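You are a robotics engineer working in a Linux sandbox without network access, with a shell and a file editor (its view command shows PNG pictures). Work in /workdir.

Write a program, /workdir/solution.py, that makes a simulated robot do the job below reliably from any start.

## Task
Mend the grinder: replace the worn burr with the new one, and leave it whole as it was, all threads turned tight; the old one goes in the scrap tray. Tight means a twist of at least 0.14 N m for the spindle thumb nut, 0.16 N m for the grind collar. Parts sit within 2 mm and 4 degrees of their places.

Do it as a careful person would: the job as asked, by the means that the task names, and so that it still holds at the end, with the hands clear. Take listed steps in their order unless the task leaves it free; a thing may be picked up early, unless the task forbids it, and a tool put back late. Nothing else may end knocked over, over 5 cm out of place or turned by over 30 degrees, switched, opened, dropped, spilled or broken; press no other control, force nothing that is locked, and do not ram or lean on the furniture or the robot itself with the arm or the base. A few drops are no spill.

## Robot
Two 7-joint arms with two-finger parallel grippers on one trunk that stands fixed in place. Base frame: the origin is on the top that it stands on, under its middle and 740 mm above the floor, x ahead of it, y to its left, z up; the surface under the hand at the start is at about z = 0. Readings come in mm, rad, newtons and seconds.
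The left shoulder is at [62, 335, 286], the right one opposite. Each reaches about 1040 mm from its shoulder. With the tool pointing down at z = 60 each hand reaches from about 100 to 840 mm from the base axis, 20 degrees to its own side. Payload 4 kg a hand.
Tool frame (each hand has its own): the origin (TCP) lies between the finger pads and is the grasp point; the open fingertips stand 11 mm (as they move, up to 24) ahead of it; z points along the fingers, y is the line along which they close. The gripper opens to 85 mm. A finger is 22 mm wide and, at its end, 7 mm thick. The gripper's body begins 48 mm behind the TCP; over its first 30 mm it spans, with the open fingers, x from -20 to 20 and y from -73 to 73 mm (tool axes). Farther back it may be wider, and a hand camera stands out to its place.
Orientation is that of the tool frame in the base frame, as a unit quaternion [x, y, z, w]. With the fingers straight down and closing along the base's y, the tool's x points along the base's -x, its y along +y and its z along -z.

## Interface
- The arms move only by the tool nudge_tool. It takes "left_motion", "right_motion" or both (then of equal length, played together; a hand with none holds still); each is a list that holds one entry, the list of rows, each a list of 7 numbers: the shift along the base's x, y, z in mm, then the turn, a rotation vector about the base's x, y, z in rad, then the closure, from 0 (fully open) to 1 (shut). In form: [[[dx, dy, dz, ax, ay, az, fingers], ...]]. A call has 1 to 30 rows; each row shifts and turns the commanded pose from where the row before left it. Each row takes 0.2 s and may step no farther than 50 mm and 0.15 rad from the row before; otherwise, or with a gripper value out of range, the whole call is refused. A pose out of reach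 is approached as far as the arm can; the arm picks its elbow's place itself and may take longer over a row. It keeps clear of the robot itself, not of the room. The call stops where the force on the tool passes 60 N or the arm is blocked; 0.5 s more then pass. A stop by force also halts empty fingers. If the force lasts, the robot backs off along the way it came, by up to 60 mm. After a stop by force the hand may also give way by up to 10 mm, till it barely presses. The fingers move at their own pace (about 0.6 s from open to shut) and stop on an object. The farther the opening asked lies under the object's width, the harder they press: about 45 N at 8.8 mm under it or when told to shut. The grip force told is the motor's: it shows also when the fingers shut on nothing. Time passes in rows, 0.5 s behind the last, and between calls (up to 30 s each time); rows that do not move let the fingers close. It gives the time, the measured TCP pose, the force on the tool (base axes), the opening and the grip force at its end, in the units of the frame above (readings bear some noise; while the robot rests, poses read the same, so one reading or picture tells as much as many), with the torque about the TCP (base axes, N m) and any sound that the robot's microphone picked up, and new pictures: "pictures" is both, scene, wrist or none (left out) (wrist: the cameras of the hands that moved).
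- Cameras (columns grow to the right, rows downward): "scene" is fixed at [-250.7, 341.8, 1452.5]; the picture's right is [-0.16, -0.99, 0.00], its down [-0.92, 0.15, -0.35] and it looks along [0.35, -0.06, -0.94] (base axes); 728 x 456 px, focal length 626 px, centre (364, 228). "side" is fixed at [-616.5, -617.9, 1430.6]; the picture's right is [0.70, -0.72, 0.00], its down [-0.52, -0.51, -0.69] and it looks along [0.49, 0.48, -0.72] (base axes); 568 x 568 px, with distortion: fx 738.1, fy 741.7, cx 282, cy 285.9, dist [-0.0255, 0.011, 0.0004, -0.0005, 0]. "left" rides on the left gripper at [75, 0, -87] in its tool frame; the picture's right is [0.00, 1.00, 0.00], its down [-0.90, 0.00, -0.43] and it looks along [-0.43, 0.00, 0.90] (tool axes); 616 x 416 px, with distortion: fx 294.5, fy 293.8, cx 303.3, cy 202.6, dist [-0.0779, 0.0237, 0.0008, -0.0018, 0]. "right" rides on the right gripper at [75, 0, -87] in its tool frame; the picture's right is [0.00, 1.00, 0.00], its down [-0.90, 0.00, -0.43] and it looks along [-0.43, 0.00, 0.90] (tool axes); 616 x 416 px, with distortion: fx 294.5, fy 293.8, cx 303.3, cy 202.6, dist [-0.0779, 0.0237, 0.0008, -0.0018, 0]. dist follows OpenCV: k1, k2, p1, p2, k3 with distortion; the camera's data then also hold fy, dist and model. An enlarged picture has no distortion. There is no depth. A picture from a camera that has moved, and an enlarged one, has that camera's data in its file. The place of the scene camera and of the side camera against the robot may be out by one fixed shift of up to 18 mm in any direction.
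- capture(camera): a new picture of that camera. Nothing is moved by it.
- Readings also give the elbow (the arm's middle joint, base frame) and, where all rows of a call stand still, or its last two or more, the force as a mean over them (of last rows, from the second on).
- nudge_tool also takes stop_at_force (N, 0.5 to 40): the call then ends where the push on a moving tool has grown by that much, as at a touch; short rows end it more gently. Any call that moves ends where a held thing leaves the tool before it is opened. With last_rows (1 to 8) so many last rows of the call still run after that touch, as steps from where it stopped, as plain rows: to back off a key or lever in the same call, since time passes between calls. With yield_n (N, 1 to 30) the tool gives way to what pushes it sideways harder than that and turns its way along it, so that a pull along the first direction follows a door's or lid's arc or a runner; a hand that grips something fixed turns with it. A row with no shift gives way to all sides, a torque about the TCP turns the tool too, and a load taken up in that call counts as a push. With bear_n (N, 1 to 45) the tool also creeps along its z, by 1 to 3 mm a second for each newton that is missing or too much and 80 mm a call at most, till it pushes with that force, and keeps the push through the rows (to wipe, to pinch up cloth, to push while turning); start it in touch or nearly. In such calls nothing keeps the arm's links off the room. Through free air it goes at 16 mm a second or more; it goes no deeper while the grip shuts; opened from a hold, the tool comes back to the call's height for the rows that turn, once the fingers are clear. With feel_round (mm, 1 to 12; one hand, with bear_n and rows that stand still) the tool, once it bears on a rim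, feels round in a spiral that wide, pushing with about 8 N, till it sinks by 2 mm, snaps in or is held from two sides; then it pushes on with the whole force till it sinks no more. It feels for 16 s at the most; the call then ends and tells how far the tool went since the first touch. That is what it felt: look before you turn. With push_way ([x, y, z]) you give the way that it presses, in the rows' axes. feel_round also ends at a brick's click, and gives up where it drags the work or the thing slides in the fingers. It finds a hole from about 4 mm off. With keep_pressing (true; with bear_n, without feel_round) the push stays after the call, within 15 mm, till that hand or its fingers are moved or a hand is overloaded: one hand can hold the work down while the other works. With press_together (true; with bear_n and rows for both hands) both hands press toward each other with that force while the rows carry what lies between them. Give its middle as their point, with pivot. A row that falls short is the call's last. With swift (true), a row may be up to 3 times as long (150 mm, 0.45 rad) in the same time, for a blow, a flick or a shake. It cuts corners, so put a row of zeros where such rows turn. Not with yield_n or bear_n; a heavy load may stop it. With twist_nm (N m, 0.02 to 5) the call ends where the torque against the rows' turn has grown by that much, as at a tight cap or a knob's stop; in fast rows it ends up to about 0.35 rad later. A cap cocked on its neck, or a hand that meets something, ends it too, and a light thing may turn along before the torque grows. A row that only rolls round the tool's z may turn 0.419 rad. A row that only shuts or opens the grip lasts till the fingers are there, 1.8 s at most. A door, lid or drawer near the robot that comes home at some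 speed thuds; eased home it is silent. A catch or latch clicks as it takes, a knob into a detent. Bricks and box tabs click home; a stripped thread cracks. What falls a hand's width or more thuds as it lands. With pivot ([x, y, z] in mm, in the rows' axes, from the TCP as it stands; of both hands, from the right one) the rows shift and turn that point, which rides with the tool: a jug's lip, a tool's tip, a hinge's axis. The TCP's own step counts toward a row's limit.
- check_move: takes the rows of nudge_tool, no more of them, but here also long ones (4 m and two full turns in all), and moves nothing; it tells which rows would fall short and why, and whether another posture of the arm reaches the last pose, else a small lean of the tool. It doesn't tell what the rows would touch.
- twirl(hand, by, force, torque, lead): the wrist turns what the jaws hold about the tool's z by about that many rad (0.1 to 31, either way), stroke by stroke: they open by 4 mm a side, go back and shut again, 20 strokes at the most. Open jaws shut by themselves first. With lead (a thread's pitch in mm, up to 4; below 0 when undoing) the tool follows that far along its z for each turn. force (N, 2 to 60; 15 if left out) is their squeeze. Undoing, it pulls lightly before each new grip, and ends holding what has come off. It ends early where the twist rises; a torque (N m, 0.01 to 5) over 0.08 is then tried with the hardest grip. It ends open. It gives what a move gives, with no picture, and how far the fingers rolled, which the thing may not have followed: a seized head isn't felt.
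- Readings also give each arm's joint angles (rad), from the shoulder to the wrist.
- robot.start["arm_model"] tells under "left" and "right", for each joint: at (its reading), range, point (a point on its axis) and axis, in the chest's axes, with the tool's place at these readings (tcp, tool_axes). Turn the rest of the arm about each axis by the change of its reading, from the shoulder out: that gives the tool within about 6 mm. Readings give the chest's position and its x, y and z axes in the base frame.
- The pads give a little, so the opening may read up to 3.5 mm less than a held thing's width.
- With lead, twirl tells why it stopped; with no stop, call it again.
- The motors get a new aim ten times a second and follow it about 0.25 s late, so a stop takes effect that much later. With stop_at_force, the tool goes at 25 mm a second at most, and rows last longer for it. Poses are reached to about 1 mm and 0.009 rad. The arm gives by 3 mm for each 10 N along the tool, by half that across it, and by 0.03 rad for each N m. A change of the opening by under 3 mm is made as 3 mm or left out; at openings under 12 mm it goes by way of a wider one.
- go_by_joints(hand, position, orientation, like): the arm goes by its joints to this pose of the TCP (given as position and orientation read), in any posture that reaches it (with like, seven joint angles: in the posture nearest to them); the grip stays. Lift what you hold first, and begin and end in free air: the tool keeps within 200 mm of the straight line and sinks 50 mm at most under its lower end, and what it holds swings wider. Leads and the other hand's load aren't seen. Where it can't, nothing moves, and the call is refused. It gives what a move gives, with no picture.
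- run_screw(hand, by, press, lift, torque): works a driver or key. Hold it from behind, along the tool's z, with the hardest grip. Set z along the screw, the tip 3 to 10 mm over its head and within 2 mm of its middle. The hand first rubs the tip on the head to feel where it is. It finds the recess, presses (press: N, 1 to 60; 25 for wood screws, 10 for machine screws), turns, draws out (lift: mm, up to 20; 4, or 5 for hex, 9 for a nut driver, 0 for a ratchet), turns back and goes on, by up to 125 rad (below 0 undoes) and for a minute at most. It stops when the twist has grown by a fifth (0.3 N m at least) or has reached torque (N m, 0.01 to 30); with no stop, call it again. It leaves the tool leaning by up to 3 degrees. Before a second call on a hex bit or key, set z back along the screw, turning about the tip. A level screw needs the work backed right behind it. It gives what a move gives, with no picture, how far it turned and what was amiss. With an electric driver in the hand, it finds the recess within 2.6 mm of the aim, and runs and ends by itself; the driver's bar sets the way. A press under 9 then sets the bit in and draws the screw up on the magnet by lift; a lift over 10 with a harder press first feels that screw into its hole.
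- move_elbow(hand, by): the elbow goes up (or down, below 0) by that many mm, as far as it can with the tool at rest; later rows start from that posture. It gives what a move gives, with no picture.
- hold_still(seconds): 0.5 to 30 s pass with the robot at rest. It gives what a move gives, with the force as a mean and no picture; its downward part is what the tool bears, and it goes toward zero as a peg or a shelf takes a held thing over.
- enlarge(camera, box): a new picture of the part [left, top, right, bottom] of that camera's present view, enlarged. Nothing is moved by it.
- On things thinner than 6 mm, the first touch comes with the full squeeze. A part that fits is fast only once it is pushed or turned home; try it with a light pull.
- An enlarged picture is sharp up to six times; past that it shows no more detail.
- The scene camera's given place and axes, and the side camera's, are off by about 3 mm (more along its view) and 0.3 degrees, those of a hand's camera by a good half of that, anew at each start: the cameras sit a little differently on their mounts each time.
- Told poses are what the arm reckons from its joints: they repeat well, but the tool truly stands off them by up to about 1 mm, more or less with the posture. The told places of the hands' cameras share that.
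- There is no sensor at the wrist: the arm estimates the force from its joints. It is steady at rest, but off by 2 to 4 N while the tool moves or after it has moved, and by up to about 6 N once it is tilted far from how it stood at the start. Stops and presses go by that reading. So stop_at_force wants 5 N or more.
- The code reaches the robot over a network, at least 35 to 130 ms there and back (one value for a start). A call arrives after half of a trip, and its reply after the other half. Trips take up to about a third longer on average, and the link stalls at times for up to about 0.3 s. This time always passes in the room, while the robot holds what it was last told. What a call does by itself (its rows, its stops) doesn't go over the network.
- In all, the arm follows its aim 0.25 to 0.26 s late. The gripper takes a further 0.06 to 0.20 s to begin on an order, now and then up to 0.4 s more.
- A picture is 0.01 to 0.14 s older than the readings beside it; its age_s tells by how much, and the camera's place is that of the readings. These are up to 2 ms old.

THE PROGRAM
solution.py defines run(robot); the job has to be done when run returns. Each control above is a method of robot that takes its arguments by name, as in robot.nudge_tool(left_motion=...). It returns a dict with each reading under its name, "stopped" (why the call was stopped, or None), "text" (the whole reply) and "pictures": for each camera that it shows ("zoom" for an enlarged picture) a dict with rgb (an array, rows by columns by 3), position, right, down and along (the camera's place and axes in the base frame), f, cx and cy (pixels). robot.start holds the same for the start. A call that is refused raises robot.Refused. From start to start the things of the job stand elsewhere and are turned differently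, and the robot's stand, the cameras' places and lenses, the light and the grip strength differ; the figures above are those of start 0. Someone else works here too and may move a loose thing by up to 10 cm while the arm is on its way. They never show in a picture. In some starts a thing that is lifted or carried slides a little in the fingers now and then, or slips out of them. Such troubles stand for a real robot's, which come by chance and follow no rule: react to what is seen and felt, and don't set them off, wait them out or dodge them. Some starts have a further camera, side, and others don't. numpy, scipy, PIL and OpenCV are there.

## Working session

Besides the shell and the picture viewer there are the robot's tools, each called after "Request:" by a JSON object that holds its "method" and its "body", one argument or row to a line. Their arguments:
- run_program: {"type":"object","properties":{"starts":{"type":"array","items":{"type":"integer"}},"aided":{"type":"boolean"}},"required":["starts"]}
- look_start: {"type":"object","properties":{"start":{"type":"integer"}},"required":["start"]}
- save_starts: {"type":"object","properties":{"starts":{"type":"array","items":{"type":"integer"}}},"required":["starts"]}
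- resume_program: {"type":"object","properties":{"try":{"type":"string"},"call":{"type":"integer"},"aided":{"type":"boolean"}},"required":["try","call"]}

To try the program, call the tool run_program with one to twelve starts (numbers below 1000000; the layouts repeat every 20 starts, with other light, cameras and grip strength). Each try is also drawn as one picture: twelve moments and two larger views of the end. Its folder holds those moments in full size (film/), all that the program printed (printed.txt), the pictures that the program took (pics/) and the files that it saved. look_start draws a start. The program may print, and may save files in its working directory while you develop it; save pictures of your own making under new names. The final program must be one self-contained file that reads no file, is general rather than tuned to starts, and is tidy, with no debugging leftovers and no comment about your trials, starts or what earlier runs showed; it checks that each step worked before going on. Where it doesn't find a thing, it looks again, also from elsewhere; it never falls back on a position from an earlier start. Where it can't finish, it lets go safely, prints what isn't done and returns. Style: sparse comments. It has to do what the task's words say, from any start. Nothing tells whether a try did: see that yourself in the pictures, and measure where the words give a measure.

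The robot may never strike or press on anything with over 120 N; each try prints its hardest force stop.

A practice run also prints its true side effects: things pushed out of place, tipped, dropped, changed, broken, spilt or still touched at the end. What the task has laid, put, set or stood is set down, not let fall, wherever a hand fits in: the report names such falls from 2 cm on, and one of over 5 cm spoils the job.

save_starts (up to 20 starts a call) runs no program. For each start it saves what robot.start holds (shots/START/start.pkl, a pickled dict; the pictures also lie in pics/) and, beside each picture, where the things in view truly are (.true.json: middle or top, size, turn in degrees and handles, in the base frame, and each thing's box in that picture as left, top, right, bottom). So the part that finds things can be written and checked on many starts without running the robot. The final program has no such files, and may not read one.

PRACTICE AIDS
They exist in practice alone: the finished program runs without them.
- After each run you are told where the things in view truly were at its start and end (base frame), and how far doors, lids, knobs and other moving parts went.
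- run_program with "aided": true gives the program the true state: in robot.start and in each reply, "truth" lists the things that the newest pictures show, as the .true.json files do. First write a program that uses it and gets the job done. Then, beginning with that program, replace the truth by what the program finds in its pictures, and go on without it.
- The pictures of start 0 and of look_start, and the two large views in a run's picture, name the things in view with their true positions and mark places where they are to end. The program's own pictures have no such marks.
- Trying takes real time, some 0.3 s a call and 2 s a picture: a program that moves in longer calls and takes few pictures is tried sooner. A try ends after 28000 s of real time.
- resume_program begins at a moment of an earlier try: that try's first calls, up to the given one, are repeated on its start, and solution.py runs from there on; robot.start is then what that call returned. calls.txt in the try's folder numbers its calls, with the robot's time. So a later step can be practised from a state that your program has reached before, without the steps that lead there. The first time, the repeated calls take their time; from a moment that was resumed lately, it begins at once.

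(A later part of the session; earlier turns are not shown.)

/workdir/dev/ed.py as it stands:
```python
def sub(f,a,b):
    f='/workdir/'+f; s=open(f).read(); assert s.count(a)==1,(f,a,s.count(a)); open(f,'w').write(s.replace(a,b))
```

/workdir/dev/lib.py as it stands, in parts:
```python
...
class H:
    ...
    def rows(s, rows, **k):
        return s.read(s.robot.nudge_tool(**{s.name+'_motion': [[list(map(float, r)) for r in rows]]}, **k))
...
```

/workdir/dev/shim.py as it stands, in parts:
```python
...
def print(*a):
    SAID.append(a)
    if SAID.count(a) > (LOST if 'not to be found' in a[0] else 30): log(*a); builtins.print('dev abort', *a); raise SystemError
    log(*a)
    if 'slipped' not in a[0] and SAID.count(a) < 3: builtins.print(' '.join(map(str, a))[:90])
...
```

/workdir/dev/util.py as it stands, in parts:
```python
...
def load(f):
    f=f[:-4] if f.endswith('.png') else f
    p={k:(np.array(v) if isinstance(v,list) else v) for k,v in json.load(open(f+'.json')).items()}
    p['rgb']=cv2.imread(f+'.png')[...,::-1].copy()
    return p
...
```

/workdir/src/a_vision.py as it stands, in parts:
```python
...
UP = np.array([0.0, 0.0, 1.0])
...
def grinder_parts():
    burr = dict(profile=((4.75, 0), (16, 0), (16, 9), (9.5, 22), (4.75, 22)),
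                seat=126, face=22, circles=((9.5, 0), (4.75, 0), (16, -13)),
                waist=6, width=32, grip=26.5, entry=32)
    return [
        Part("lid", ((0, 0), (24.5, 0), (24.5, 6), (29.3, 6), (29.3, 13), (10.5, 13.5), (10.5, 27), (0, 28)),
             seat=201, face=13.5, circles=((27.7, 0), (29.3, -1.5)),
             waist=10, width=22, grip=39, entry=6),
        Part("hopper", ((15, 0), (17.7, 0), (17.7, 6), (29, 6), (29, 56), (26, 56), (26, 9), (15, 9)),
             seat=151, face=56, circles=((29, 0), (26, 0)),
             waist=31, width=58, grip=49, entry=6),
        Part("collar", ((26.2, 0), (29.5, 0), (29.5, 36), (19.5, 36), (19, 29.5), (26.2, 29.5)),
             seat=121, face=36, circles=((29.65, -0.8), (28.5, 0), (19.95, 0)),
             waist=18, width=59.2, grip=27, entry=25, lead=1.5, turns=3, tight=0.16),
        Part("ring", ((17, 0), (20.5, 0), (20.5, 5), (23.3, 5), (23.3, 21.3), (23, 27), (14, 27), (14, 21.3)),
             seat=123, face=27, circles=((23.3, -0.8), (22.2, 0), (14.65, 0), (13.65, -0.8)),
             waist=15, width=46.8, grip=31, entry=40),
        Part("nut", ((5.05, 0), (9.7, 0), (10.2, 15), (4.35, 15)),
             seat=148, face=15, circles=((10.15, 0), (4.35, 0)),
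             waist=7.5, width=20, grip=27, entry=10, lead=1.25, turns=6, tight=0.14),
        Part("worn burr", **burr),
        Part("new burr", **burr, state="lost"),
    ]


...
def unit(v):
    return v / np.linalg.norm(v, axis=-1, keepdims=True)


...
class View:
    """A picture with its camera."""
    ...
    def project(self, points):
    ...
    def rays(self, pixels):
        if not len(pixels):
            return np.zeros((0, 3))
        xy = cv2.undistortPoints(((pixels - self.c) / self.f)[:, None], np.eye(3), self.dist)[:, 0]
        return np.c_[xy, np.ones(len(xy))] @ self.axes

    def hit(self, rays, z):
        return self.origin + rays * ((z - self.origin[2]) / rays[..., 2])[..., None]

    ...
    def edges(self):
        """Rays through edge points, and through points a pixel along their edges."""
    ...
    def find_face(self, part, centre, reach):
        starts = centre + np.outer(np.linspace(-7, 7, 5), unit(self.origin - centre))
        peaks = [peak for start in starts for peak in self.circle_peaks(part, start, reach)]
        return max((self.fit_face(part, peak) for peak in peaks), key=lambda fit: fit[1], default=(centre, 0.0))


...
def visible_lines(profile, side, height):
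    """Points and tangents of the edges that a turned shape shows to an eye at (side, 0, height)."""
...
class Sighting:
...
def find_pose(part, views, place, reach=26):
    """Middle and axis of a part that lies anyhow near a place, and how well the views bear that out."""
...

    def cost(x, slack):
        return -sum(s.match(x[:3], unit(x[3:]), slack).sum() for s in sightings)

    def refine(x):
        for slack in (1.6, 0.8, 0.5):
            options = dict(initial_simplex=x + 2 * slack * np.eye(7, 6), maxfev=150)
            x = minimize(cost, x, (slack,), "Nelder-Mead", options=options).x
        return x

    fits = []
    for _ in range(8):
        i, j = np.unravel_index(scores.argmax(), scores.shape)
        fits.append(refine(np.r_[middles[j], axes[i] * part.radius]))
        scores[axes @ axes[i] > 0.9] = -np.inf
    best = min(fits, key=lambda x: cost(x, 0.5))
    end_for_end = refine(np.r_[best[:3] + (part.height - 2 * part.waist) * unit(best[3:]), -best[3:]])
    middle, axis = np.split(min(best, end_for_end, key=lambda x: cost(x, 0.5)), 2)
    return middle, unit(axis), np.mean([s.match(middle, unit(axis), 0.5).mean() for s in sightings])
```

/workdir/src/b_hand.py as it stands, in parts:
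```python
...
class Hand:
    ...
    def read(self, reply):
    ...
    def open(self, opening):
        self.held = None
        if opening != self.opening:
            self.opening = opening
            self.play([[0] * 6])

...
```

View /workdir/runs/031_start102/film.png

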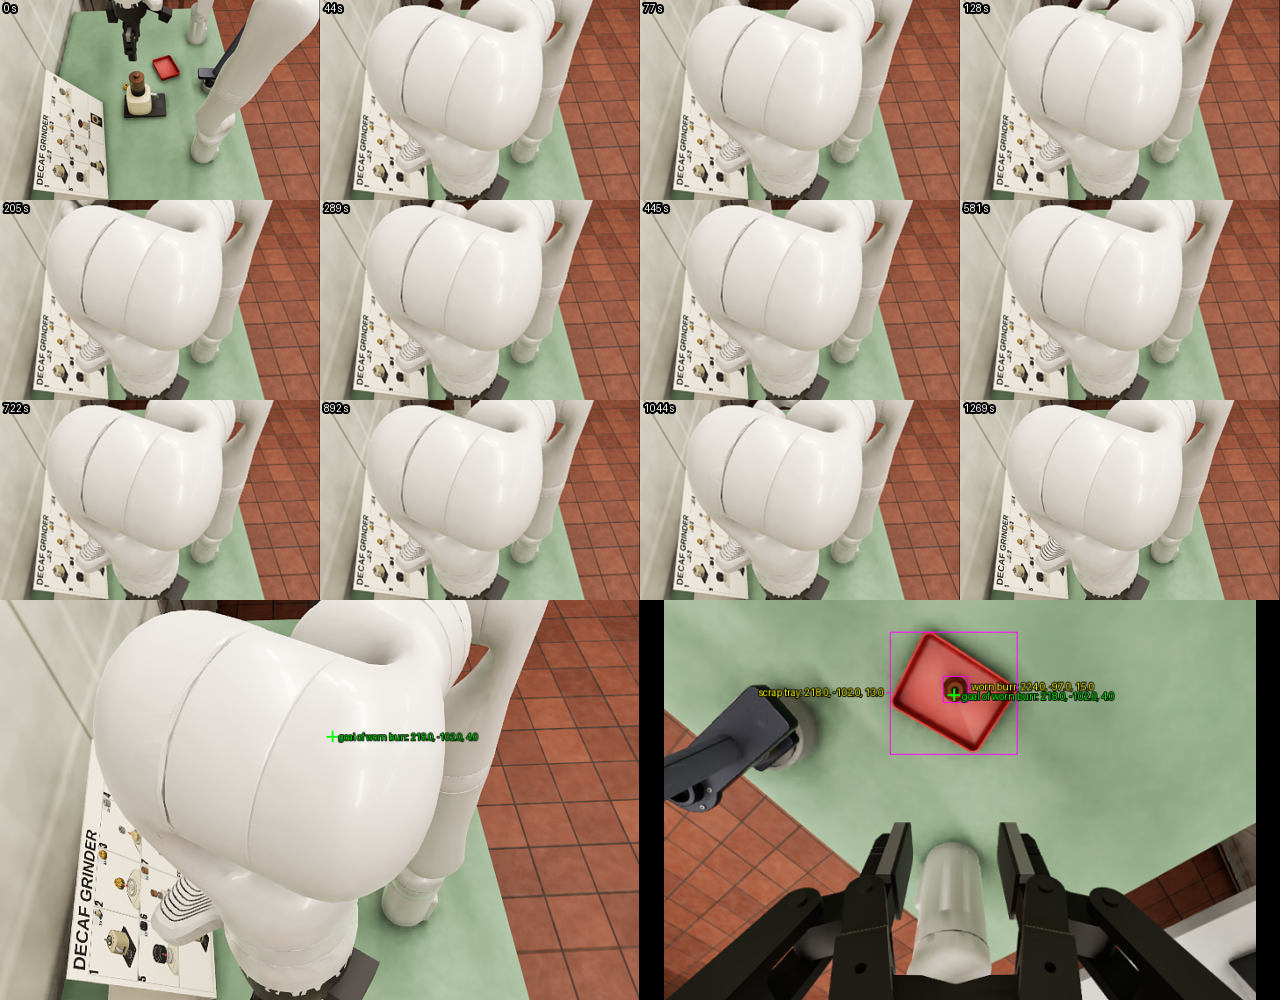

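```bash
cd /workdir && ls runs/031_start102/pics | grep png | tr '\n' ' '; cat dev/mont.py; cat runs/031_start102/pics/$(ls runs/031_start102/pics | grep json | tail -3 | head -1) | cut -c1-600
```

```text
000_left.png 000_right.png 000_scene.png 000_side.png 001_scene.png 002_side.png 003_right.png 004_left.png 010_zoom.png 014_zoom.png 015_right.png 019_zoom.png 020_right.png 023_zoom.png 024_right.png 025_scene.png 026_side.png 028_zoom.png 043_right.png 057_zoom.png 072_right.png 086_zoom.png 142_right.png 155_zoom.png 169_right.png 181_zoom.png 270_right.png 282_zoom.png 293_right.png 304_right.png 308_zoom.png 315_zoom.png 316_right.png 322_zoom.png 323_right.png 336_zoom.png 339_zoom.png 342_zoom.png 345_right.png 348_right.png 351_right.png 354_zoom.png 359_zoom.png 365_zoom.png 369_right.png 374_right.png 379_zoom.png 383_zoom.png 388_zoom.png 393_right.png 397_zoom.png 401_zoom.png 404_zoom.png 407_zoom.png 412_zoom.png 415_zoom.png 418_zoom.png 421_zoom.png 424_zoom.png 427_zoom.png 430_zoom.png 433_zoom.png 436_zoom.png 440_zoom.png 443_zoom.png 446_zoom.png 449_zoom.png 452_zoom.png 455_zoom.png 459_zoom.png 464_zoom.png 470_zoom.png 473_zoom.png 476_zoom.png 479_zoom.png 484_zoom.png 489_zoom.png 494_zoom.png 497_zoom.png 500_zoom.png 503_zoom.png 506_zoom.png 509_zoom.png 512_zoom.png 515_zoom.png 518_zoom.png 521_zoom.png 526_right.png 531_right.png 536_right.png 539_zoom.png 543_zoom.png 547_right.png 552_right.png 558_zoom.png 561_zoom.png 564_zoom.png 569_right.png 574_right.png 578_right.png 582_zoom.png 586_zoom.png 589_zoom.png 592_zoom.png 595_right.png 598_right.png 601_right.png 604_zoom.png 609_zoom.png 614_zoom.png 629_right.png 641_zoom.png 645_zoom.png 648_zoom.png 651_right.png 654_right.png 657_right.png 660_zoom.png 663_zoom.png 666_zoom.png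 680_right.png 695_zoom.png 696_right.png 704_zoom.png 713_zoom.png 720_zoom.png 721_right.png 729_zoom.png 808_zoom.png 814_zoom.png 815_right.png 823_zoom.png 831_zoom.png 838_zoom.png 839_right.png 847_zoom.png 897_zoom.png 903_zoom.png 904_right.png 914_zoom.png 922_zoom.png 928_zoom.png 929_right.png 937_zoom.png 946_zoom.png 950_right.png 954_zoom.png import sys,glob,cv2,numpy as np
run=sorted(glob.glob('/workdir/runs/%03d_*'%int(sys.argv[1])))[0]
pat=sys.argv[2] if len(sys.argv)>2 else '*zoom*'
cols=int(sys.argv[3]) if len(sys.argv)>3 else 2
sc=float(sys.argv[4]) if len(sys.argv)>4 else 1
fs=[]
for p in pat.split(','): fs+=sorted(glob.glob(run+'/pics/'+p+'.png'))
ims=[]
for f in fs:
    im=cv2.imread(f); im=cv2.resize(im,(int(616*sc),int(416*sc)),interpolation=cv2.INTER_AREA)
    cv2.putText(im,f.split('/')[-1][:-4],(5,18),0,.6,(0,255,255),2); ims.append(im)
while len(ims)%cols: ims.append(ims[0]*0)
cv2.imwrite('/workdir/v/m.png',np.vstack([np.hstack(ims[i:i+cols]) for i in range(0,len(ims),cols)]))
print(len(fs))
{"position": [342.9, 150.8, 372.8], "right": [0.8669, -0.4986, 0.0007], "down": [-0.4502, -0.7821, 0.4308], "along": [-0.2142, -0.3738, -0.9024], "f": 748.7, "cx": 310.1, "cy": 415.9, "age_s": 0.033}
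```

```bash
cd /workdir && sed -i "s|run=sorted(glob.glob('/workdir/runs/%03d_\*'%int(sys.argv\[1\])))\[0\]|run=sorted(glob.glob('/workdir/runs/'+sys.argv[1]+'*'))[0]|" dev/mont.py && python3 dev/mont.py 031_start102 '316*,323*,336*,339*,342*,345*,348*,351*,354*,359*,365*,369*,374*,379*,383*,393*' 4 0.6
```

```text
16
```

View /workdir/v/m.png

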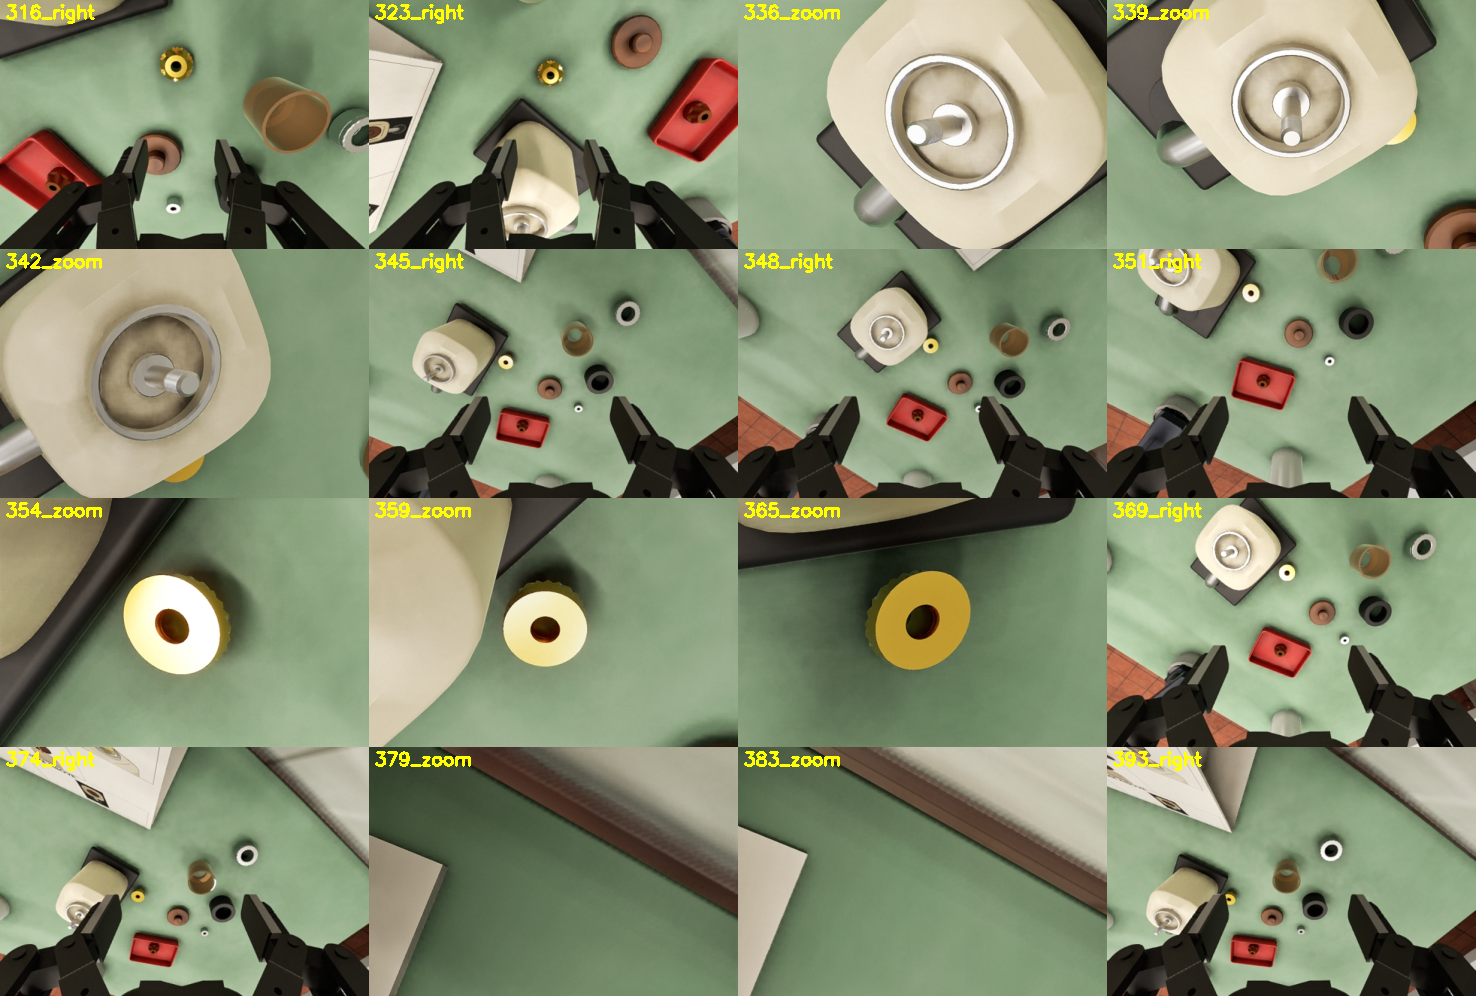

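```bash
cd /workdir && cat > dev/replay.py <<'E'
import sys,json,glob,cv2,numpy as np
src=''.join(open(f).read() for f in sorted(glob.glob('/workdir/src/*.py')))
import types; S=types.ModuleType('S'); sys.modules['S']=S; exec(src,S.__dict__)
np.set_printoptions(suppress=True,precision=2)
PARTS={p.name:p for p in S.grinder_parts()}
def view(run,n):
    f=glob.glob('/workdir/runs/%s*/pics/%03d_*.png'%(run,n))[0]
    p=json.load(open(f[:-4]+'.json')); p['rgb']=cv2.imread(f)[...,::-1]
    return S.View(p)
def centre(views):
    A=[];b=[]
    for v in views:
        d=S.unit(v.rays(np.array([[308.,208.]]))[0]); P=np.eye(3)-np.outer(d,d); A.append(P); b.append(P@v.origin)
    return np.linalg.lstsq(np.vstack(A),np.hstack(b),rcond=None)[0]
def draw(views,part,middle,axis):
    ims=[]
    for v in views:
        im=v.rgb.astype(np.uint8)[...,::-1].copy()
        for p in v.project(v.origin+v.edges[0]): im[int(np.clip(p[1]+.5,0,415)),int(np.clip(p[0]+.5,0,615))]=(255,0,0)
        foot=middle-part.waist*axis; eye=v.origin-foot; side=S.unit(eye-(eye@axis)*axis); fr=np.array([side,np.cross(axis,side),axis])
        pts,_=S.visible_lines(part.profile,*np.round(fr[::2]@eye/8)*8)
        for p in v.project(foot+pts@fr): cv2.circle(im,(int(p[0]+.5),int(p[1]+.5)),2,(0,0,255),-1)
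        ims.append(im)
    return np.hstack(ims)
if __name__=='__main__':
    run,name=sys.argv[1:3]; rows=[]
    for g in sys.argv[3:]:
        vs=[view(run,int(n)) for n in g.split(',')]; c=centre(vs)
        r=S.find_pose(PARTS[name],vs,c); print(g,c,r); rows.append(draw(vs,PARTS[name],*r[:2]))
    cv2.imwrite('/workdir/v/f.png',cv2.resize(np.vstack(rows),None,fx=.8,fy=.8,interpolation=cv2.INTER_AREA))
E
python3 dev/replay.py 031_start102 'new burr' 354,359,365 604,609,614 660,663,666
```

```text
354,359,365 [357.16  42.16  16.02] (array([354.7 ,  43.3 ,  14.36]), array([ 0.02,  0.11, -0.99]), np.float64(0.3009724769031385))
604,609,614 [356.88  42.27  16.03] (array([354.62,  43.16,  13.72]), array([ 0.13, -0.01, -0.99]), np.float64(0.30153682841101015))
660,663,666 [ 450.57 -202.73   17.5 ] (array([ 449.24, -208.79,   14.22]), array([-0.54,  0.84,  0.01]), np.float64(0.35124097428473133))
```

View /workdir/v/f.png

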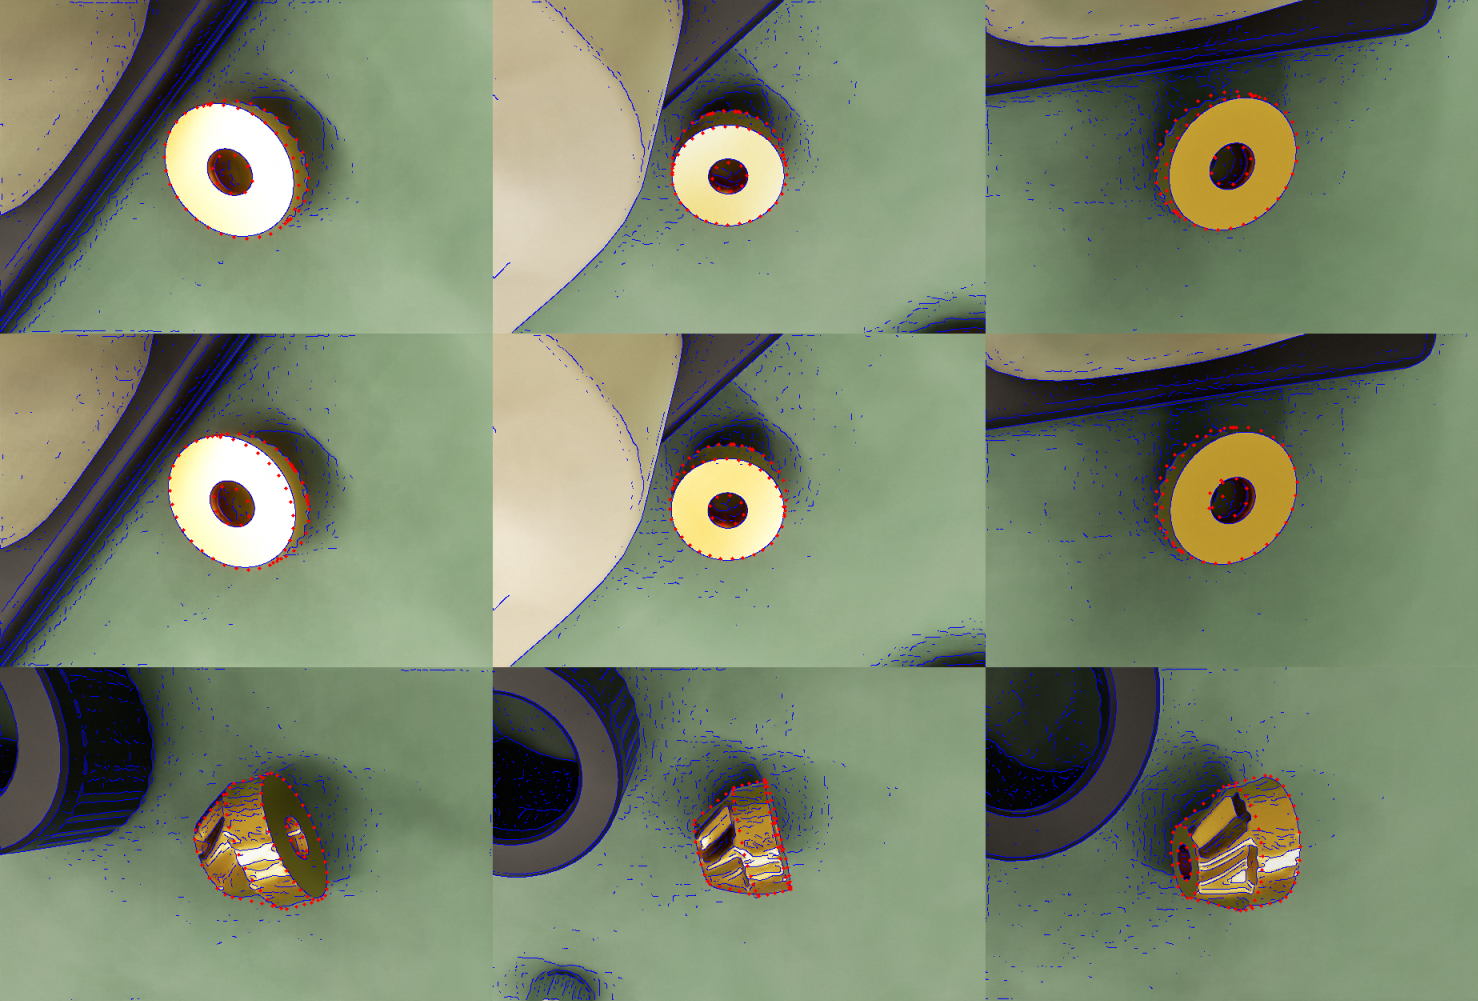

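```bash
cd /workdir && cat > /tmp/t1.py <<'E'
import sys; sys.path.insert(0,'/workdir/dev')
from replay import *
import time
run='031_start102'
v0=view(run,0) 
L=np.array([[0,1,0],[-.9,0,-.43],[-.43,0,.9]]); L=S.unit(L)
def turn(v): return v.axes.T@L
lid=PARTS['lid']; A=[];b=[]
for n in (14,19,23):
    v=view(run,n); c,s=v.find_face(lid,np.array([328,124,214.5]),12); A.append(np.c_[np.eye(3,2),turn(v)]); b.append(c-214.5*S.UP)
sol=np.linalg.lstsq(np.vstack(A),np.hstack(b),rcond=None)[0]; print(sol)
rng=np.random.default_rng(0)
for g in ((354,359,365),(604,609,614)):
    vs=[view(run,n) for n in g]
    for v in vs: v.origin-=turn(v)@sol[2:]
    c=centre(vs); c[2]=13.5
    for k in range(6):
        t=time.time(); r=S.find_pose(PARTS['new burr'],vs,c+rng.normal(0,2,3)*[1,1,0]); print(r,round(time.time()-t,1))
    print([round(np.linalg.norm(v.origin-c)) for v in vs])
cv2.imwrite('/workdir/v/f.png',draw(vs,PARTS['new burr'],*r[:2]))
E
python3 /tmp/t1.py
```

```text
[327.78 124.54  -0.36  -0.15   1.18]
(array([355.19,  43.54,  15.48]), array([-0.  ,  0.11, -0.99]), np.float64(0.313871536438954)) 3.8
(array([355.16,  43.6 ,  15.71]), array([ 0.  ,  0.1 , -0.99]), np.float64(0.31366636062649683)) 3.2
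(array([355.02,  43.54,  15.63]), array([ 0.01,  0.1 , -0.99]), np.float64(0.3118415266322214)) 3.1
(array([355.06,  43.47,  15.45]), array([ 0.01,  0.11, -0.99]), np.float64(0.30997406230993474)) 3.0
(array([354.91,  43.6 ,  15.41]), array([ 0.01,  0.1 , -0.99]), np.float64(0.3061110778940667)) 2.9
(array([354.71,  43.46,  18.07]), array([-0.01,  0.07,  1.  ]), np.float64(0.23279943328163188)) 2.9
[208, 280, 209]
(array([354.87,  43.57,  15.38]), array([ 0.01,  0.11, -0.99]), np.float64(0.2993192089845877)) 3.1
(array([354.92,  43.47,  15.22]), array([ 0.02,  0.11, -0.99]), np.float64(0.2984118566249678)) 2.8
(array([354.96,  43.44,  15.26]), array([ 0.06,  0.09, -0.99]), np.float64(0.28549441623215777)) 2.8
(array([355.04,  43.61,  15.36]), array([ 0.  ,  0.11, -0.99]), np.float64(0.29906758338225314)) 2.9
(array([354.81,  43.49,  17.87]), array([0.  , 0.04, 1.  ]), np.float64(0.2222577567141121)) 2.8
(array([354.92,  43.41,  14.84]), array([ 0.13, -0.01, -0.99]), np.float64(0.29322283095333146)) 2.9
[209, 281, 209]
```

```bash
cd /workdir && cat > /tmp/t2.py <<'E'
import sys; sys.path.insert(0,'/workdir/dev')
from replay import *
run='031_start102'
L=S.unit(np.array([[0,1,0],[-.9,0,-.43],[-.43,0,.9]]))
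def turn(v): return v.axes.T@L
from scipy.optimize import least_squares
for n in (354,359,365):
    v=view(run,n); v.origin-=turn(v)@[-0.36,-0.15,1.18]
    p=v.hit(v.edges[0],22)[:,:2]; c=np.array([355,43]); 
    x=np.r_[c,15.5]
    for w in (2,1,.6,.4):
        q=p[np.abs(np.linalg.norm(p-x[:2],axis=1)-x[2])<w]; x=least_squares(lambda x:np.linalg.norm(q-x[:2],axis=1)-x[2],x,loss='cauchy',f_scale=w/3).x
    r=np.linalg.norm(p-x[:2],axis=1); h,e=np.histogram(r,np.arange(3,18,.25)); print(x,[(float(a),int(k)) for a,k in zip(e,h) if k>25])
E
python3 /tmp/t2.py; ls runs/*/insp*.pkl | wc -l; cat dev/insp.py | head -30
```

```text
[355.06  43.56  15.59] [(5.25, 180), (15.5, 562), (17.5, 27)]
[354.87  43.42  15.54] [(5.25, 159), (15.25, 28), (15.5, 425), (17.5, 28)]
[354.84  42.96  15.52] [(5.25, 167), (15.25, 81), (15.5, 468), (16.5, 32), (17.25, 47), (17.5, 33)]
451
import sys,pickle,time; sys.path.insert(0,'dev')
from util import *
exec(open('/workdir/src/a_vision.py').read())
np.set_printoptions(suppress=True,precision=2,linewidth=200)
P={p.name:p for p in grinder_parts()}
def case(f):
    d=pickle.load(open(f,'rb')); vs=[]
    for w in d['views']:
        v=View.__new__(View); v.__dict__.update(w); v.rgb=v.rgb.astype(np.float32); vs.append(v)
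    d['views']=vs; return d
def overlay(d,m,a,sc=.55,edges=True):
    part=P[d['part']]; ims=[]
    for v in d['views']:
        im=(255*(v.rgb/255)**0.6).astype(np.uint8)[...,::-1].copy()
        if edges:
            for u,w in np.rint(v.project(v.origin+v.edges[0])).astype(int): im[min(w,im.shape[0]-1),min(u,im.shape[1]-1)]=(255,255,0)
        foot=m-part.waist*a; eye=v.origin-foot; side=unit(eye-(eye@a)*a); fr=np.array([side,np.cross(a,side),a])
        for u,w in v.project(foot+visible_lines(part.profile,*np.round(fr[::2]@eye/8)*8)[0]@fr): cv2.circle(im,(round(u),round(w)),2,(0,0,255),-1)
        ims.append(cv2.resize(im,(int(616*sc),int(416*sc)),interpolation=cv2.INTER_AREA))
    return np.hstack(ims)
if __name__=='__main__' and len(sys.argv)>1:
    rows=[]
    for a in sys.argv[1:]:
        r,n=a.split(':'); d=case(glob.glob('/workdir/runs/%s*/insp%04d.pkl'%(r,int(n)))[0]); rows.append(overlay(d,*d['r'][:2],.7 if len(sys.argv)<4 else .55))
    cv2.imwrite('/workdir/v/f.png',np.vstack(rows))
```

```bash
cd /workdir && cat > dev/t_pose.py <<'E'
import sys,pickle,os; os.environ['OMP_NUM_THREADS']='1'; os.environ['OPENBLAS_NUM_THREADS']='1'; sys.path.insert(0,'/workdir/dev')
from replay import *
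cv2.setNumThreads(1)
from multiprocessing import Pool
def case(f):
    d=pickle.load(open(f,'rb')); vs=[]
    for w in d['views']:
        v=S.View.__new__(S.View); v.__dict__.update(w); v.rgb=v.rgb.astype(np.float32); vs.append(v)
    d['views']=vs; return d
def one(f):
    d=case(f); p=PARTS[d['part']]; t=d['truth']
    pos=t is not None and np.abs(np.array(t[0])-d['place']).max()<26
    if len(sys.argv)>2 and not eval(sys.argv[2]): return None
    m,a,s=S.find_pose(p,d['views'],d['place']) if sys.argv[1]!='logged' else d['r']
    c=m+(p.height/2-p.waist)*a
    return dict(f=f[14:].replace('_start',':').replace('/insp',':')[:-4],part=p.name,pos=pos,s=s,err=t and np.linalg.norm(c-t[0]),tilt=np.degrees(np.arccos(a[2])),tt=t and t[1],c=c,truth=t)
if __name__=='__main__':
    with Pool(2) as P: R=[r for r in P.map(one,sorted(glob.glob('/workdir/runs/*/insp*.pkl')),1) if r]
    pickle.dump(R,open('/tmp/pose_%s.pkl'%sys.argv[1],'wb'))
    for n,p in PARTS.items():
        pos=[r for r in R if r['part']==n and r['pos']]; neg=[r for r in R if r['part']==n and not r['pos']]
        good=[r for r in pos if r['err']<4 and abs(r['tilt']-r['tt'])<15]
        print(n,'thr %.2f'%p.radius**-.5,'pos',len(pos),'good',len(good),'low',np.sort([r['s'] for r in good])[:5],'neg',len(neg),np.sort([r['s'] for r in neg])[-5:])
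        for r in pos:
            if not any(r is g for g in good): print('    ',r['f'],'s %.2f err %.1f tilt %.0f'%(r['s'],r['err'],r['tilt']),r['truth'])
E
python3 dev/t_pose.py logged
```

```text
lid thr 0.18 pos 5 good 5 low [0.29 0.38 0.4  0.42 0.42] neg 4 [-0.28  0.41  0.43  0.47]
hopper thr 0.19 pos 10 good 10 low [0.28 0.33 0.34 0.34 0.36] neg 46 [0.14 0.15 0.15 0.17 0.4 ]
collar thr 0.18 pos 17 good 17 low [0.25 0.3  0.32 0.35 0.36] neg 3 [-0.05 -0.01  0.11]
ring thr 0.21 pos 43 good 43 low [0.21 0.22 0.22 0.22 0.23] neg 27 [0.17 0.17 0.17 0.18 0.18]
nut thr 0.31 pos 53 good 52 low [0.35 0.39 0.41 0.41 0.42] neg 205 [0.32 0.33 0.33 0.33 0.34]
     025:45:0532 s 0.40 err 0.7 tilt 2 ([226.0, 12.0, 8.0], 180, -154.0)
worn burr thr 0.25 pos 5 good 5 low [0.26 0.36 0.36 0.41 0.43] neg 9 [0.11 0.15 0.17 0.19 0.21]
new burr thr 0.25 pos 19 good 19 low [0.32 0.34 0.35 0.35 0.35] neg 5 [-0.23 -0.13 -0.1  -0.07  0.3 ]
```

```bash
cd /workdir && grep -n "POSE 532" -A60 runs/025_start45/log.txt | grep -v "#" | cut -c1-200 | head -24; python3 - <<'E'
import pickle
R=pickle.load(open('/tmp/pose_logged.pkl','rb'))
for r in R:
    if r['pos'] and r['tt']>150: print(r['f'],r['part'],'%.2f %.0f'%(r['s'],r['tilt']),end='; ')
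E
```

```text
124:  POSE 532 nut at [223.  13.   9.] -> [225.8  12.4   7.4] tilt 2 head -76 sup 0.4 truth ([226.0, 12.0, 8.0], 180, -154.0) err 0.7
125-  < inspect (nut [223.43  12.78   8.85]) = True
127-  > pick_up (nut)
129-  < choose_roll (nut [225.84  12.35   0.  ]) = 0.00
134-  < find_face (nut [225.84  12.35  15.  ] 24) = ([225.42  12.91  17.57] 0.79)
135-  < measure (nut [225.84  12.35   0.  ] (0.00)) = [225.42  12.91   2.57]
136-  > fetch (nut)
145-  > park (nut)
147-  < choose_roll (nut [224.  12.   0.] [..]) = 0.00
149-  < landing ([224.  12.   0.]) = [  1.14 381.87  26.93  -0.     0.    -0.  ]
152-        TRUTH nut [226.0, 11.0, 80.0] 180 -154.0
154-        TRUTH nut [212.0, -13.0, 148.0] 180 -153.0
156-  > set_down (nut [  1.14 381.87  26.93  -0.     0.    -0.  ] 0)
158-        TRUTH nut [213.0, -13.0, 147.0] 180 -153.0
160-        TRUTH nut [224.0, 12.0, 79.0] 180 -153.0
162-        TRUTH nut [224.0, 12.0, 26.0] 180 -153.0
164-        TRUTH nut [224.0, 12.0, 8.0] 180 -153.0
168-  > pick_up (nut)
170-  < choose_roll (nut [223.83  12.02   0.  ]) = 0.00
176-  < find_face (nut [223.83  12.02  15.  ] 24) = ([222.97   9.84   5.09] 0.81)
177-  < measure (nut [223.83  12.02   0.  ] (0.00)) = [222.97   9.84  -9.91]
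178-  > locate (nut)
180-  > inspect (nut [223.83  12.02   8.85])
025:45:0532 nut 0.40 2; 025:45:0576 nut 0.43 178; 026:57:0490 ring 0.42 179; 027:40:0266 ring 0.40 154; 027:40:0297 ring 0.39 179; 027:49:0166 ring 0.40 179; 027:49:0573 ring 0.43 180; 028:42:0461 ring 0.38 180; 028:47:0142 collar 0.37 180; 028:47:0210 collar 0.36 180; 028:51:0499 nut 0.41 178; 028:52:0166 ring 0.40 180; 028:58:0848 ring 0.42 180; 029:51:0378 nut 0.45 179; 
```

```bash
cd /workdir && python3 - <<'E'
import sys; sys.path.insert(0,'dev')
from ed import sub
sub('src/a_vision.py','profile=((4.75, 0), (16, 0), (16, 9)','profile=((5.35, 0), (15.55, 0), (16, 9)')
E
python3 /tmp/t1.py; python3 - <<'E'
import sys; sys.path.insert(0,'/workdir/dev')
from ed import sub
sub('src/a_vision.py','''    end_for_end = refine(np.r_[best[:3] + (part.height - 2 * part.waist) * unit(best[3:]), -best[3:]])
    middle, axis = np.split(min(best, end_for_end, key=lambda x: cost(x, 0.5)), 2)
''','''    flips = [refine(np.r_[best[:3] + s * unit(best[3:]), -best[3:]]) for s in {0, part.height - 2 * part.waist}]
    middle, axis = np.split(min(best, *flips, key=lambda x: cost(x, 0.5)), 2)
''')
E
python3 /tmp/t1.py;  python3 dev/t_pose.py a "'burr' in p.name"
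```

```text
[327.78 124.54  -0.36  -0.15   1.18]
(array([354.9 ,  43.3 ,  16.01]), array([-0.01, -0.01, -1.  ]), np.float64(0.49643822229988244)) 3.5
(array([354.86,  43.22,  15.97]), array([-0.01, -0.02, -1.  ]), np.float64(0.4958491626744608)) 2.9
(array([354.97,  43.21,  15.87]), array([ 0.  , -0.02, -1.  ]), np.float64(0.4922922910901968)) 3.0
(array([354.91,  43.29,  15.98]), array([-0.  , -0.01, -1.  ]), np.float64(0.49712808585637625)) 2.8
(array([354.91,  43.15,  15.74]), array([ 0.01, -0.02, -1.  ]), np.float64(0.4901067193208519)) 2.9
(array([354.89,  43.33,  16.08]), array([-0.01, -0.01, -1.  ]), np.float64(0.49104250030737945)) 2.7
[208, 280, 209]
(array([354.92,  43.33,  15.76]), array([ 0., -0., -1.]), np.float64(0.4710839139784488)) 2.8
(array([354.89,  43.7 ,  15.77]), array([ 0.01,  0.06, -1.  ]), np.float64(0.4239465936820854)) 2.8
(array([354.8 ,  43.3 ,  15.73]), array([-0.01, -0.01, -1.  ]), np.float64(0.4623784104412132)) 3.0
(array([354.95,  43.43,  15.8 ]), array([ 0.  ,  0.01, -1.  ]), np.float64(0.46774588095856323)) 2.9
(array([354.93,  43.3 ,  15.71]), array([ 0.01, -0.  , -1.  ]), np.float64(0.4745045112244113)) 2.7
(array([354.92,  43.37,  15.86]), array([ 0.,  0., -1.]), np.float64(0.47072041247795865)) 2.9
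[209, 281, 209]
[327.78 124.54  -0.36  -0.15   1.18]
(array([354.9 ,  43.3 ,  16.01]), array([-0.01, -0.01, -1.  ]), np.float64(0.49643822229988244)) 3.5
(array([354.86,  43.22,  15.97]), array([-0.01, -0.02, -1.  ]), np.float64(0.4958491626744608)) 3.1
(array([354.97,  43.21,  15.87]), array([ 0.  , -0.02, -1.  ]), np.float64(0.4922922910901968)) 3.1
(array([354.91,  43.29,  15.98]), array([-0.  , -0.01, -1.  ]), np.float64(0.49712808585637625)) 3.0
(array([354.91,  43.15,  15.74]), array([ 0.01, -0.02, -1.  ]), np.float64(0.4901067193208519)) 3.0
(array([354.89,  43.33,  16.08]), array([-0.01, -0.01, -1.  ]), np.float64(0.49104250030737945)) 3.0
[208, 280, 209]
(array([354.92,  43.33,  15.76]), array([ 0., -0., -1.]), np.float64(0.4710839139784488)) 3.2
(array([354.89,  43.7 ,  15.77]), array([ 0.01,  0.06, -1.  ]), np.float64(0.4239465936820854)) 3.3
(array([354.8 ,  43.3 ,  15.73]), array([-0.01, -0.01, -1.  ]), np.float64(0.4623784104412132)) 3.0
(array([354.95,  43.43,  15.8 ]), array([ 0.  ,  0.01, -1.  ]), np.float64(0.46774588095856323)) 3.2
(array([354.93,  43.3 ,  15.71]), array([ 0.01, -0.  , -1.  ]), np.float64(0.4745045112244113)) 3.2
(array([354.92,  43.37,  15.86]), array([ 0.,  0., -1.]), np.float64(0.47072041247795865)) 3.2
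[209, 281, 209]
lid thr 0.18 pos 0 good 0 low [] neg 0 []
hopper thr 0.19 pos 0 good 0 low [] neg 0 []
collar thr 0.18 pos 0 good 0 low [] neg 0 []
ring thr 0.21 pos 0 good 0 low [] neg 0 []
nut thr 0.31 pos 0 good 0 low [] neg 0 []
worn burr thr 0.25 pos 5 good 5 low [0.38 0.39 0.4  0.45 0.47] neg 9 [0.14 0.17 0.17 0.17 0.18]
new burr thr 0.25 pos 19 good 19 low [0.24 0.34 0.35 0.37 0.39] neg 5 [-0.25 -0.14 -0.11 -0.04  0.16]
```

```bash
cd /workdir && python3 - <<'E'
import pickle
A={r['f']:r for r in pickle.load(open('/tmp/pose_logged.pkl','rb'))}
for r in pickle.load(open('/tmp/pose_a.pkl','rb')):
    if r['pos'] or A[r['f']]['s']>.22: print(r['f'],r['pos'],'%.2f->%.2f err %.1f tilt %.0f'%(A[r['f']]['s'],r['s'],r['err'],r['tilt']),r['truth'])
E
for s in 107 108 103; do ls runs/031_start$s/pics | grep png | sed 's/.png//;s/_zoom/z/;s/_right/r/' | tr '\n' ' '; echo; done
```

```text
026:48:0321 True 0.38->0.41 err 0.2 tilt 1 ([210.0, -52.0, 11.0], 0, -75.0)
026:50:0376 True 0.40->0.41 err 0.7 tilt 1 ([61.0, 87.0, 11.0], 0, -61.0)
027:40:0509 False 0.30->0.16 err 11.8 tilt 160 ([86.0, -58.0, 11.0], 0, 42.0)
027:40:0548 True 0.39->0.42 err 0.6 tilt 0 ([-8.0, -77.0, 11.0], 1, 33.0)
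027:40:0565 True 0.35->0.39 err 1.1 tilt 1 ([-8.0, -77.0, 11.0], 1, 33.0)
027:40:0585 True 0.43->0.44 err 0.9 tilt 0 ([-8.0, -77.0, 11.0], 1, 33.0)
027:40:0601 True 0.34->0.37 err 0.6 tilt 1 ([-8.0, -77.0, 11.0], 1, 33.0)
027:40:0618 True 0.37->0.42 err 1.1 tilt 1 ([-8.0, -77.0, 11.0], 1, 33.0)
027:40:0636 True 0.39->0.43 err 0.9 tilt 0 ([-8.0, -77.0, 11.0], 1, 33.0)
027:40:0654 True 0.39->0.43 err 1.0 tilt 1 ([-8.0, -77.0, 11.0], 1, 33.0)
027:43:0352 True 0.32->0.34 err 1.3 tilt 1 ([13.0, 202.0, 11.0], 0, 67.0)
027:46:0294 True 0.36->0.47 err 0.8 tilt 117 ([383.0, 22.0, 18.0], 117, 117.0)
027:46:0328 True 0.43->0.45 err 0.9 tilt 0 ([597.0, -90.0, 11.0], 0, 140.0)
027:46:0398 True 0.36->0.42 err 1.0 tilt 116 ([237.0, 42.0, 14.0], 117, 100.0)
027:46:0430 True 0.44->0.45 err 0.6 tilt 0 ([204.0, 62.0, 11.0], 0, 177.0)
027:49:0424 True 0.40->0.24 err 1.3 tilt 7 ([347.0, 181.0, 137.0], 0, -130.0)
028:44:0410 True 0.41->0.40 err 0.5 tilt 0 ([337.0, -162.0, 15.0], 0, -107.0)
028:44:0501 True 0.42->0.45 err 0.5 tilt 0 ([100.0, -72.0, 11.0], 0, 82.0)
028:44:0537 True 0.41->0.43 err 0.6 tilt 0 ([140.0, -38.0, 11.0], 0, 104.0)
028:47:0495 True 0.36->0.39 err 0.8 tilt 1 ([275.0, 60.0, 137.0], 0, -92.0)
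028:48:0266 True 0.26->0.38 err 1.1 tilt 1 ([282.0, 66.0, 137.0], 0, -108.0)
028:52:0493 True 0.39->0.42 err 1.2 tilt 1 ([337.0, -58.0, 11.0], 0, 134.0)
029:44:0375 True 0.35->0.35 err 1.5 tilt 2 ([29.0, -127.0, 11.0], 0, 83.0)
029:44:0409 True 0.35->0.41 err 0.4 tilt 117 ([109.0, -117.0, 14.0], 117, 74.0)
029:44:0442 True 0.41->0.43 err 0.4 tilt 1 ([376.0, 495.0, 11.0], 0, 167.0)
000_left 000r 000_scene 000_side 001_scene 002_side 003r 004_left 010z 014z 015r 019z 020r 023z 024r 025_scene 026_side 029z 045r 058z 074r 087z 143r 155z 170r 182z 271r 282z 293r 305r 308z 312z 313r 317z 318r 326z 336z 342z 343r 352z 434z 440z 441r 450z 458z 464z 465r 474z 523z 529z 530r 538z 546z 550z 563r 574z 575r 584z 593z 599z 600r 608z 617z 621r 624z 
000_left 000r 000_scene 000_side 001_scene 002_side 003r 004_left 010z 014z 015r 019z 020r 023z 024r 025_scene 026_side 029z 044r 057z 072r 085z 141r 153z 167r 180z 269r 280z 291r 303r 306z 311z 312r 316z 317r 330z 335z 339z 343z 347r 350r 354r 357z 362z 366z 371z 372r 382z 391z 398z 399r 407z 489z 495z 496r 505z 513z 519z 520r 528z 578z 584z 585r 594z 602z 608z 609r 618z 627z 631r 634z 
000_left 000r 000_scene 000_side 001_scene 002_side 003r 004_left 010z 013z 014r 018z 019r 022z 023r 024_scene 025_side 028z 044r 053r 056r 060r 063z 066z 070z 077z 078r 095r 098r 101r 105z 108z 111z 118z 119r 124r 129z 149z 154z 158z 161z 168z 169r 180r 193z 207r 216r 219r 222r 226z 229z 232z 250r 253r 256r 259z 263z 266z 279r 293z 294r 297z 298r 309r 321z 371r 383z 396r 408z 493r 504z 515r 526r 530z 535z 539z 543z 546z 551z 568r 571r 574r 579z 582z 585z 590z 603r 615z 616r 624z 634z 640z 641r 649z 730z 736z 737r 745z 753z 759z 760r 769z 823z 830z 831r 839z 847z 853z 854r 857z 858r 866z 875z 879r 883z 
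```

```bash
cd /workdir && python3 - <<'E'
import sys; sys.path.insert(0,'/workdir/dev')
from ed import sub
sub('src/a_vision.py','''    best = min(fits, key=lambda x: cost(x, 0.5))
    flips = [refine(np.r_[best[:3] + s * unit(best[3:]), -best[3:]]) for s in {0, part.height - 2 * part.waist}]
    middle, axis = np.split(min(best, *flips, key=lambda x: cost(x, 0.5)), 2)
''','''    middle, axis = np.split(min(fits, key=cost), 2)
    shifts = {0, part.height - 2 * part.waist}
    fits += [refine(middle + shift * unit(axis), other) for shift in shifts for other in (-axis, UP)]
    middle, axis = np.split(min(fits, key=cost), 2)
''')
sub('src/a_vision.py','''    def cost(x, slack):''','''    def cost(x, slack=0.5):''')
sub('src/a_vision.py','''    def refine(x):
''','''    def refine(middle, axis):
        x = np.r_[middle, unit(axis) * part.radius]
''')
sub('src/a_vision.py','''refine(np.r_[middles[j], axes[i] * part.radius])''','''refine(middles[j], axes[i])''')
E
python3 dev/t_pose.py b "pos"; python3 dev/mont.py 031_start108 '311*,312*,316*,317*,330*,335*,347*,357*' 4 0.6; cp v/m.png v/m1.png;  python3 dev/mont.py 031_start107 '474*,523*,538*,546*,550*,584*,593*,608*' 4 0.6; python3 -c "
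import cv2,numpy as np; cv2.imwrite('v/m.png',np.vstack([cv2.imread('v/m1.png'),cv2.imread('v/m.png')]))"
```

```text
lid thr 0.18 pos 5 good 5 low [0.29 0.39 0.41 0.42 0.43] neg 0 []
hopper thr 0.19 pos 10 good 10 low [0.28 0.33 0.34 0.34 0.36] neg 0 []
collar thr 0.18 pos 17 good 17 low [0.25 0.31 0.33 0.35 0.36] neg 0 []
ring thr 0.21 pos 43 good 43 low [0.21 0.22 0.22 0.22 0.23] neg 0 []
nut thr 0.31 pos 53 good 53 low [0.35 0.41 0.41 0.41 0.41] neg 0 []
worn burr thr 0.25 pos 5 good 5 low [0.38 0.39 0.41 0.46 0.47] neg 0 []
new burr thr 0.25 pos 19 good 19 low [0.34 0.35 0.37 0.39 0.41] neg 0 []
8
8
```

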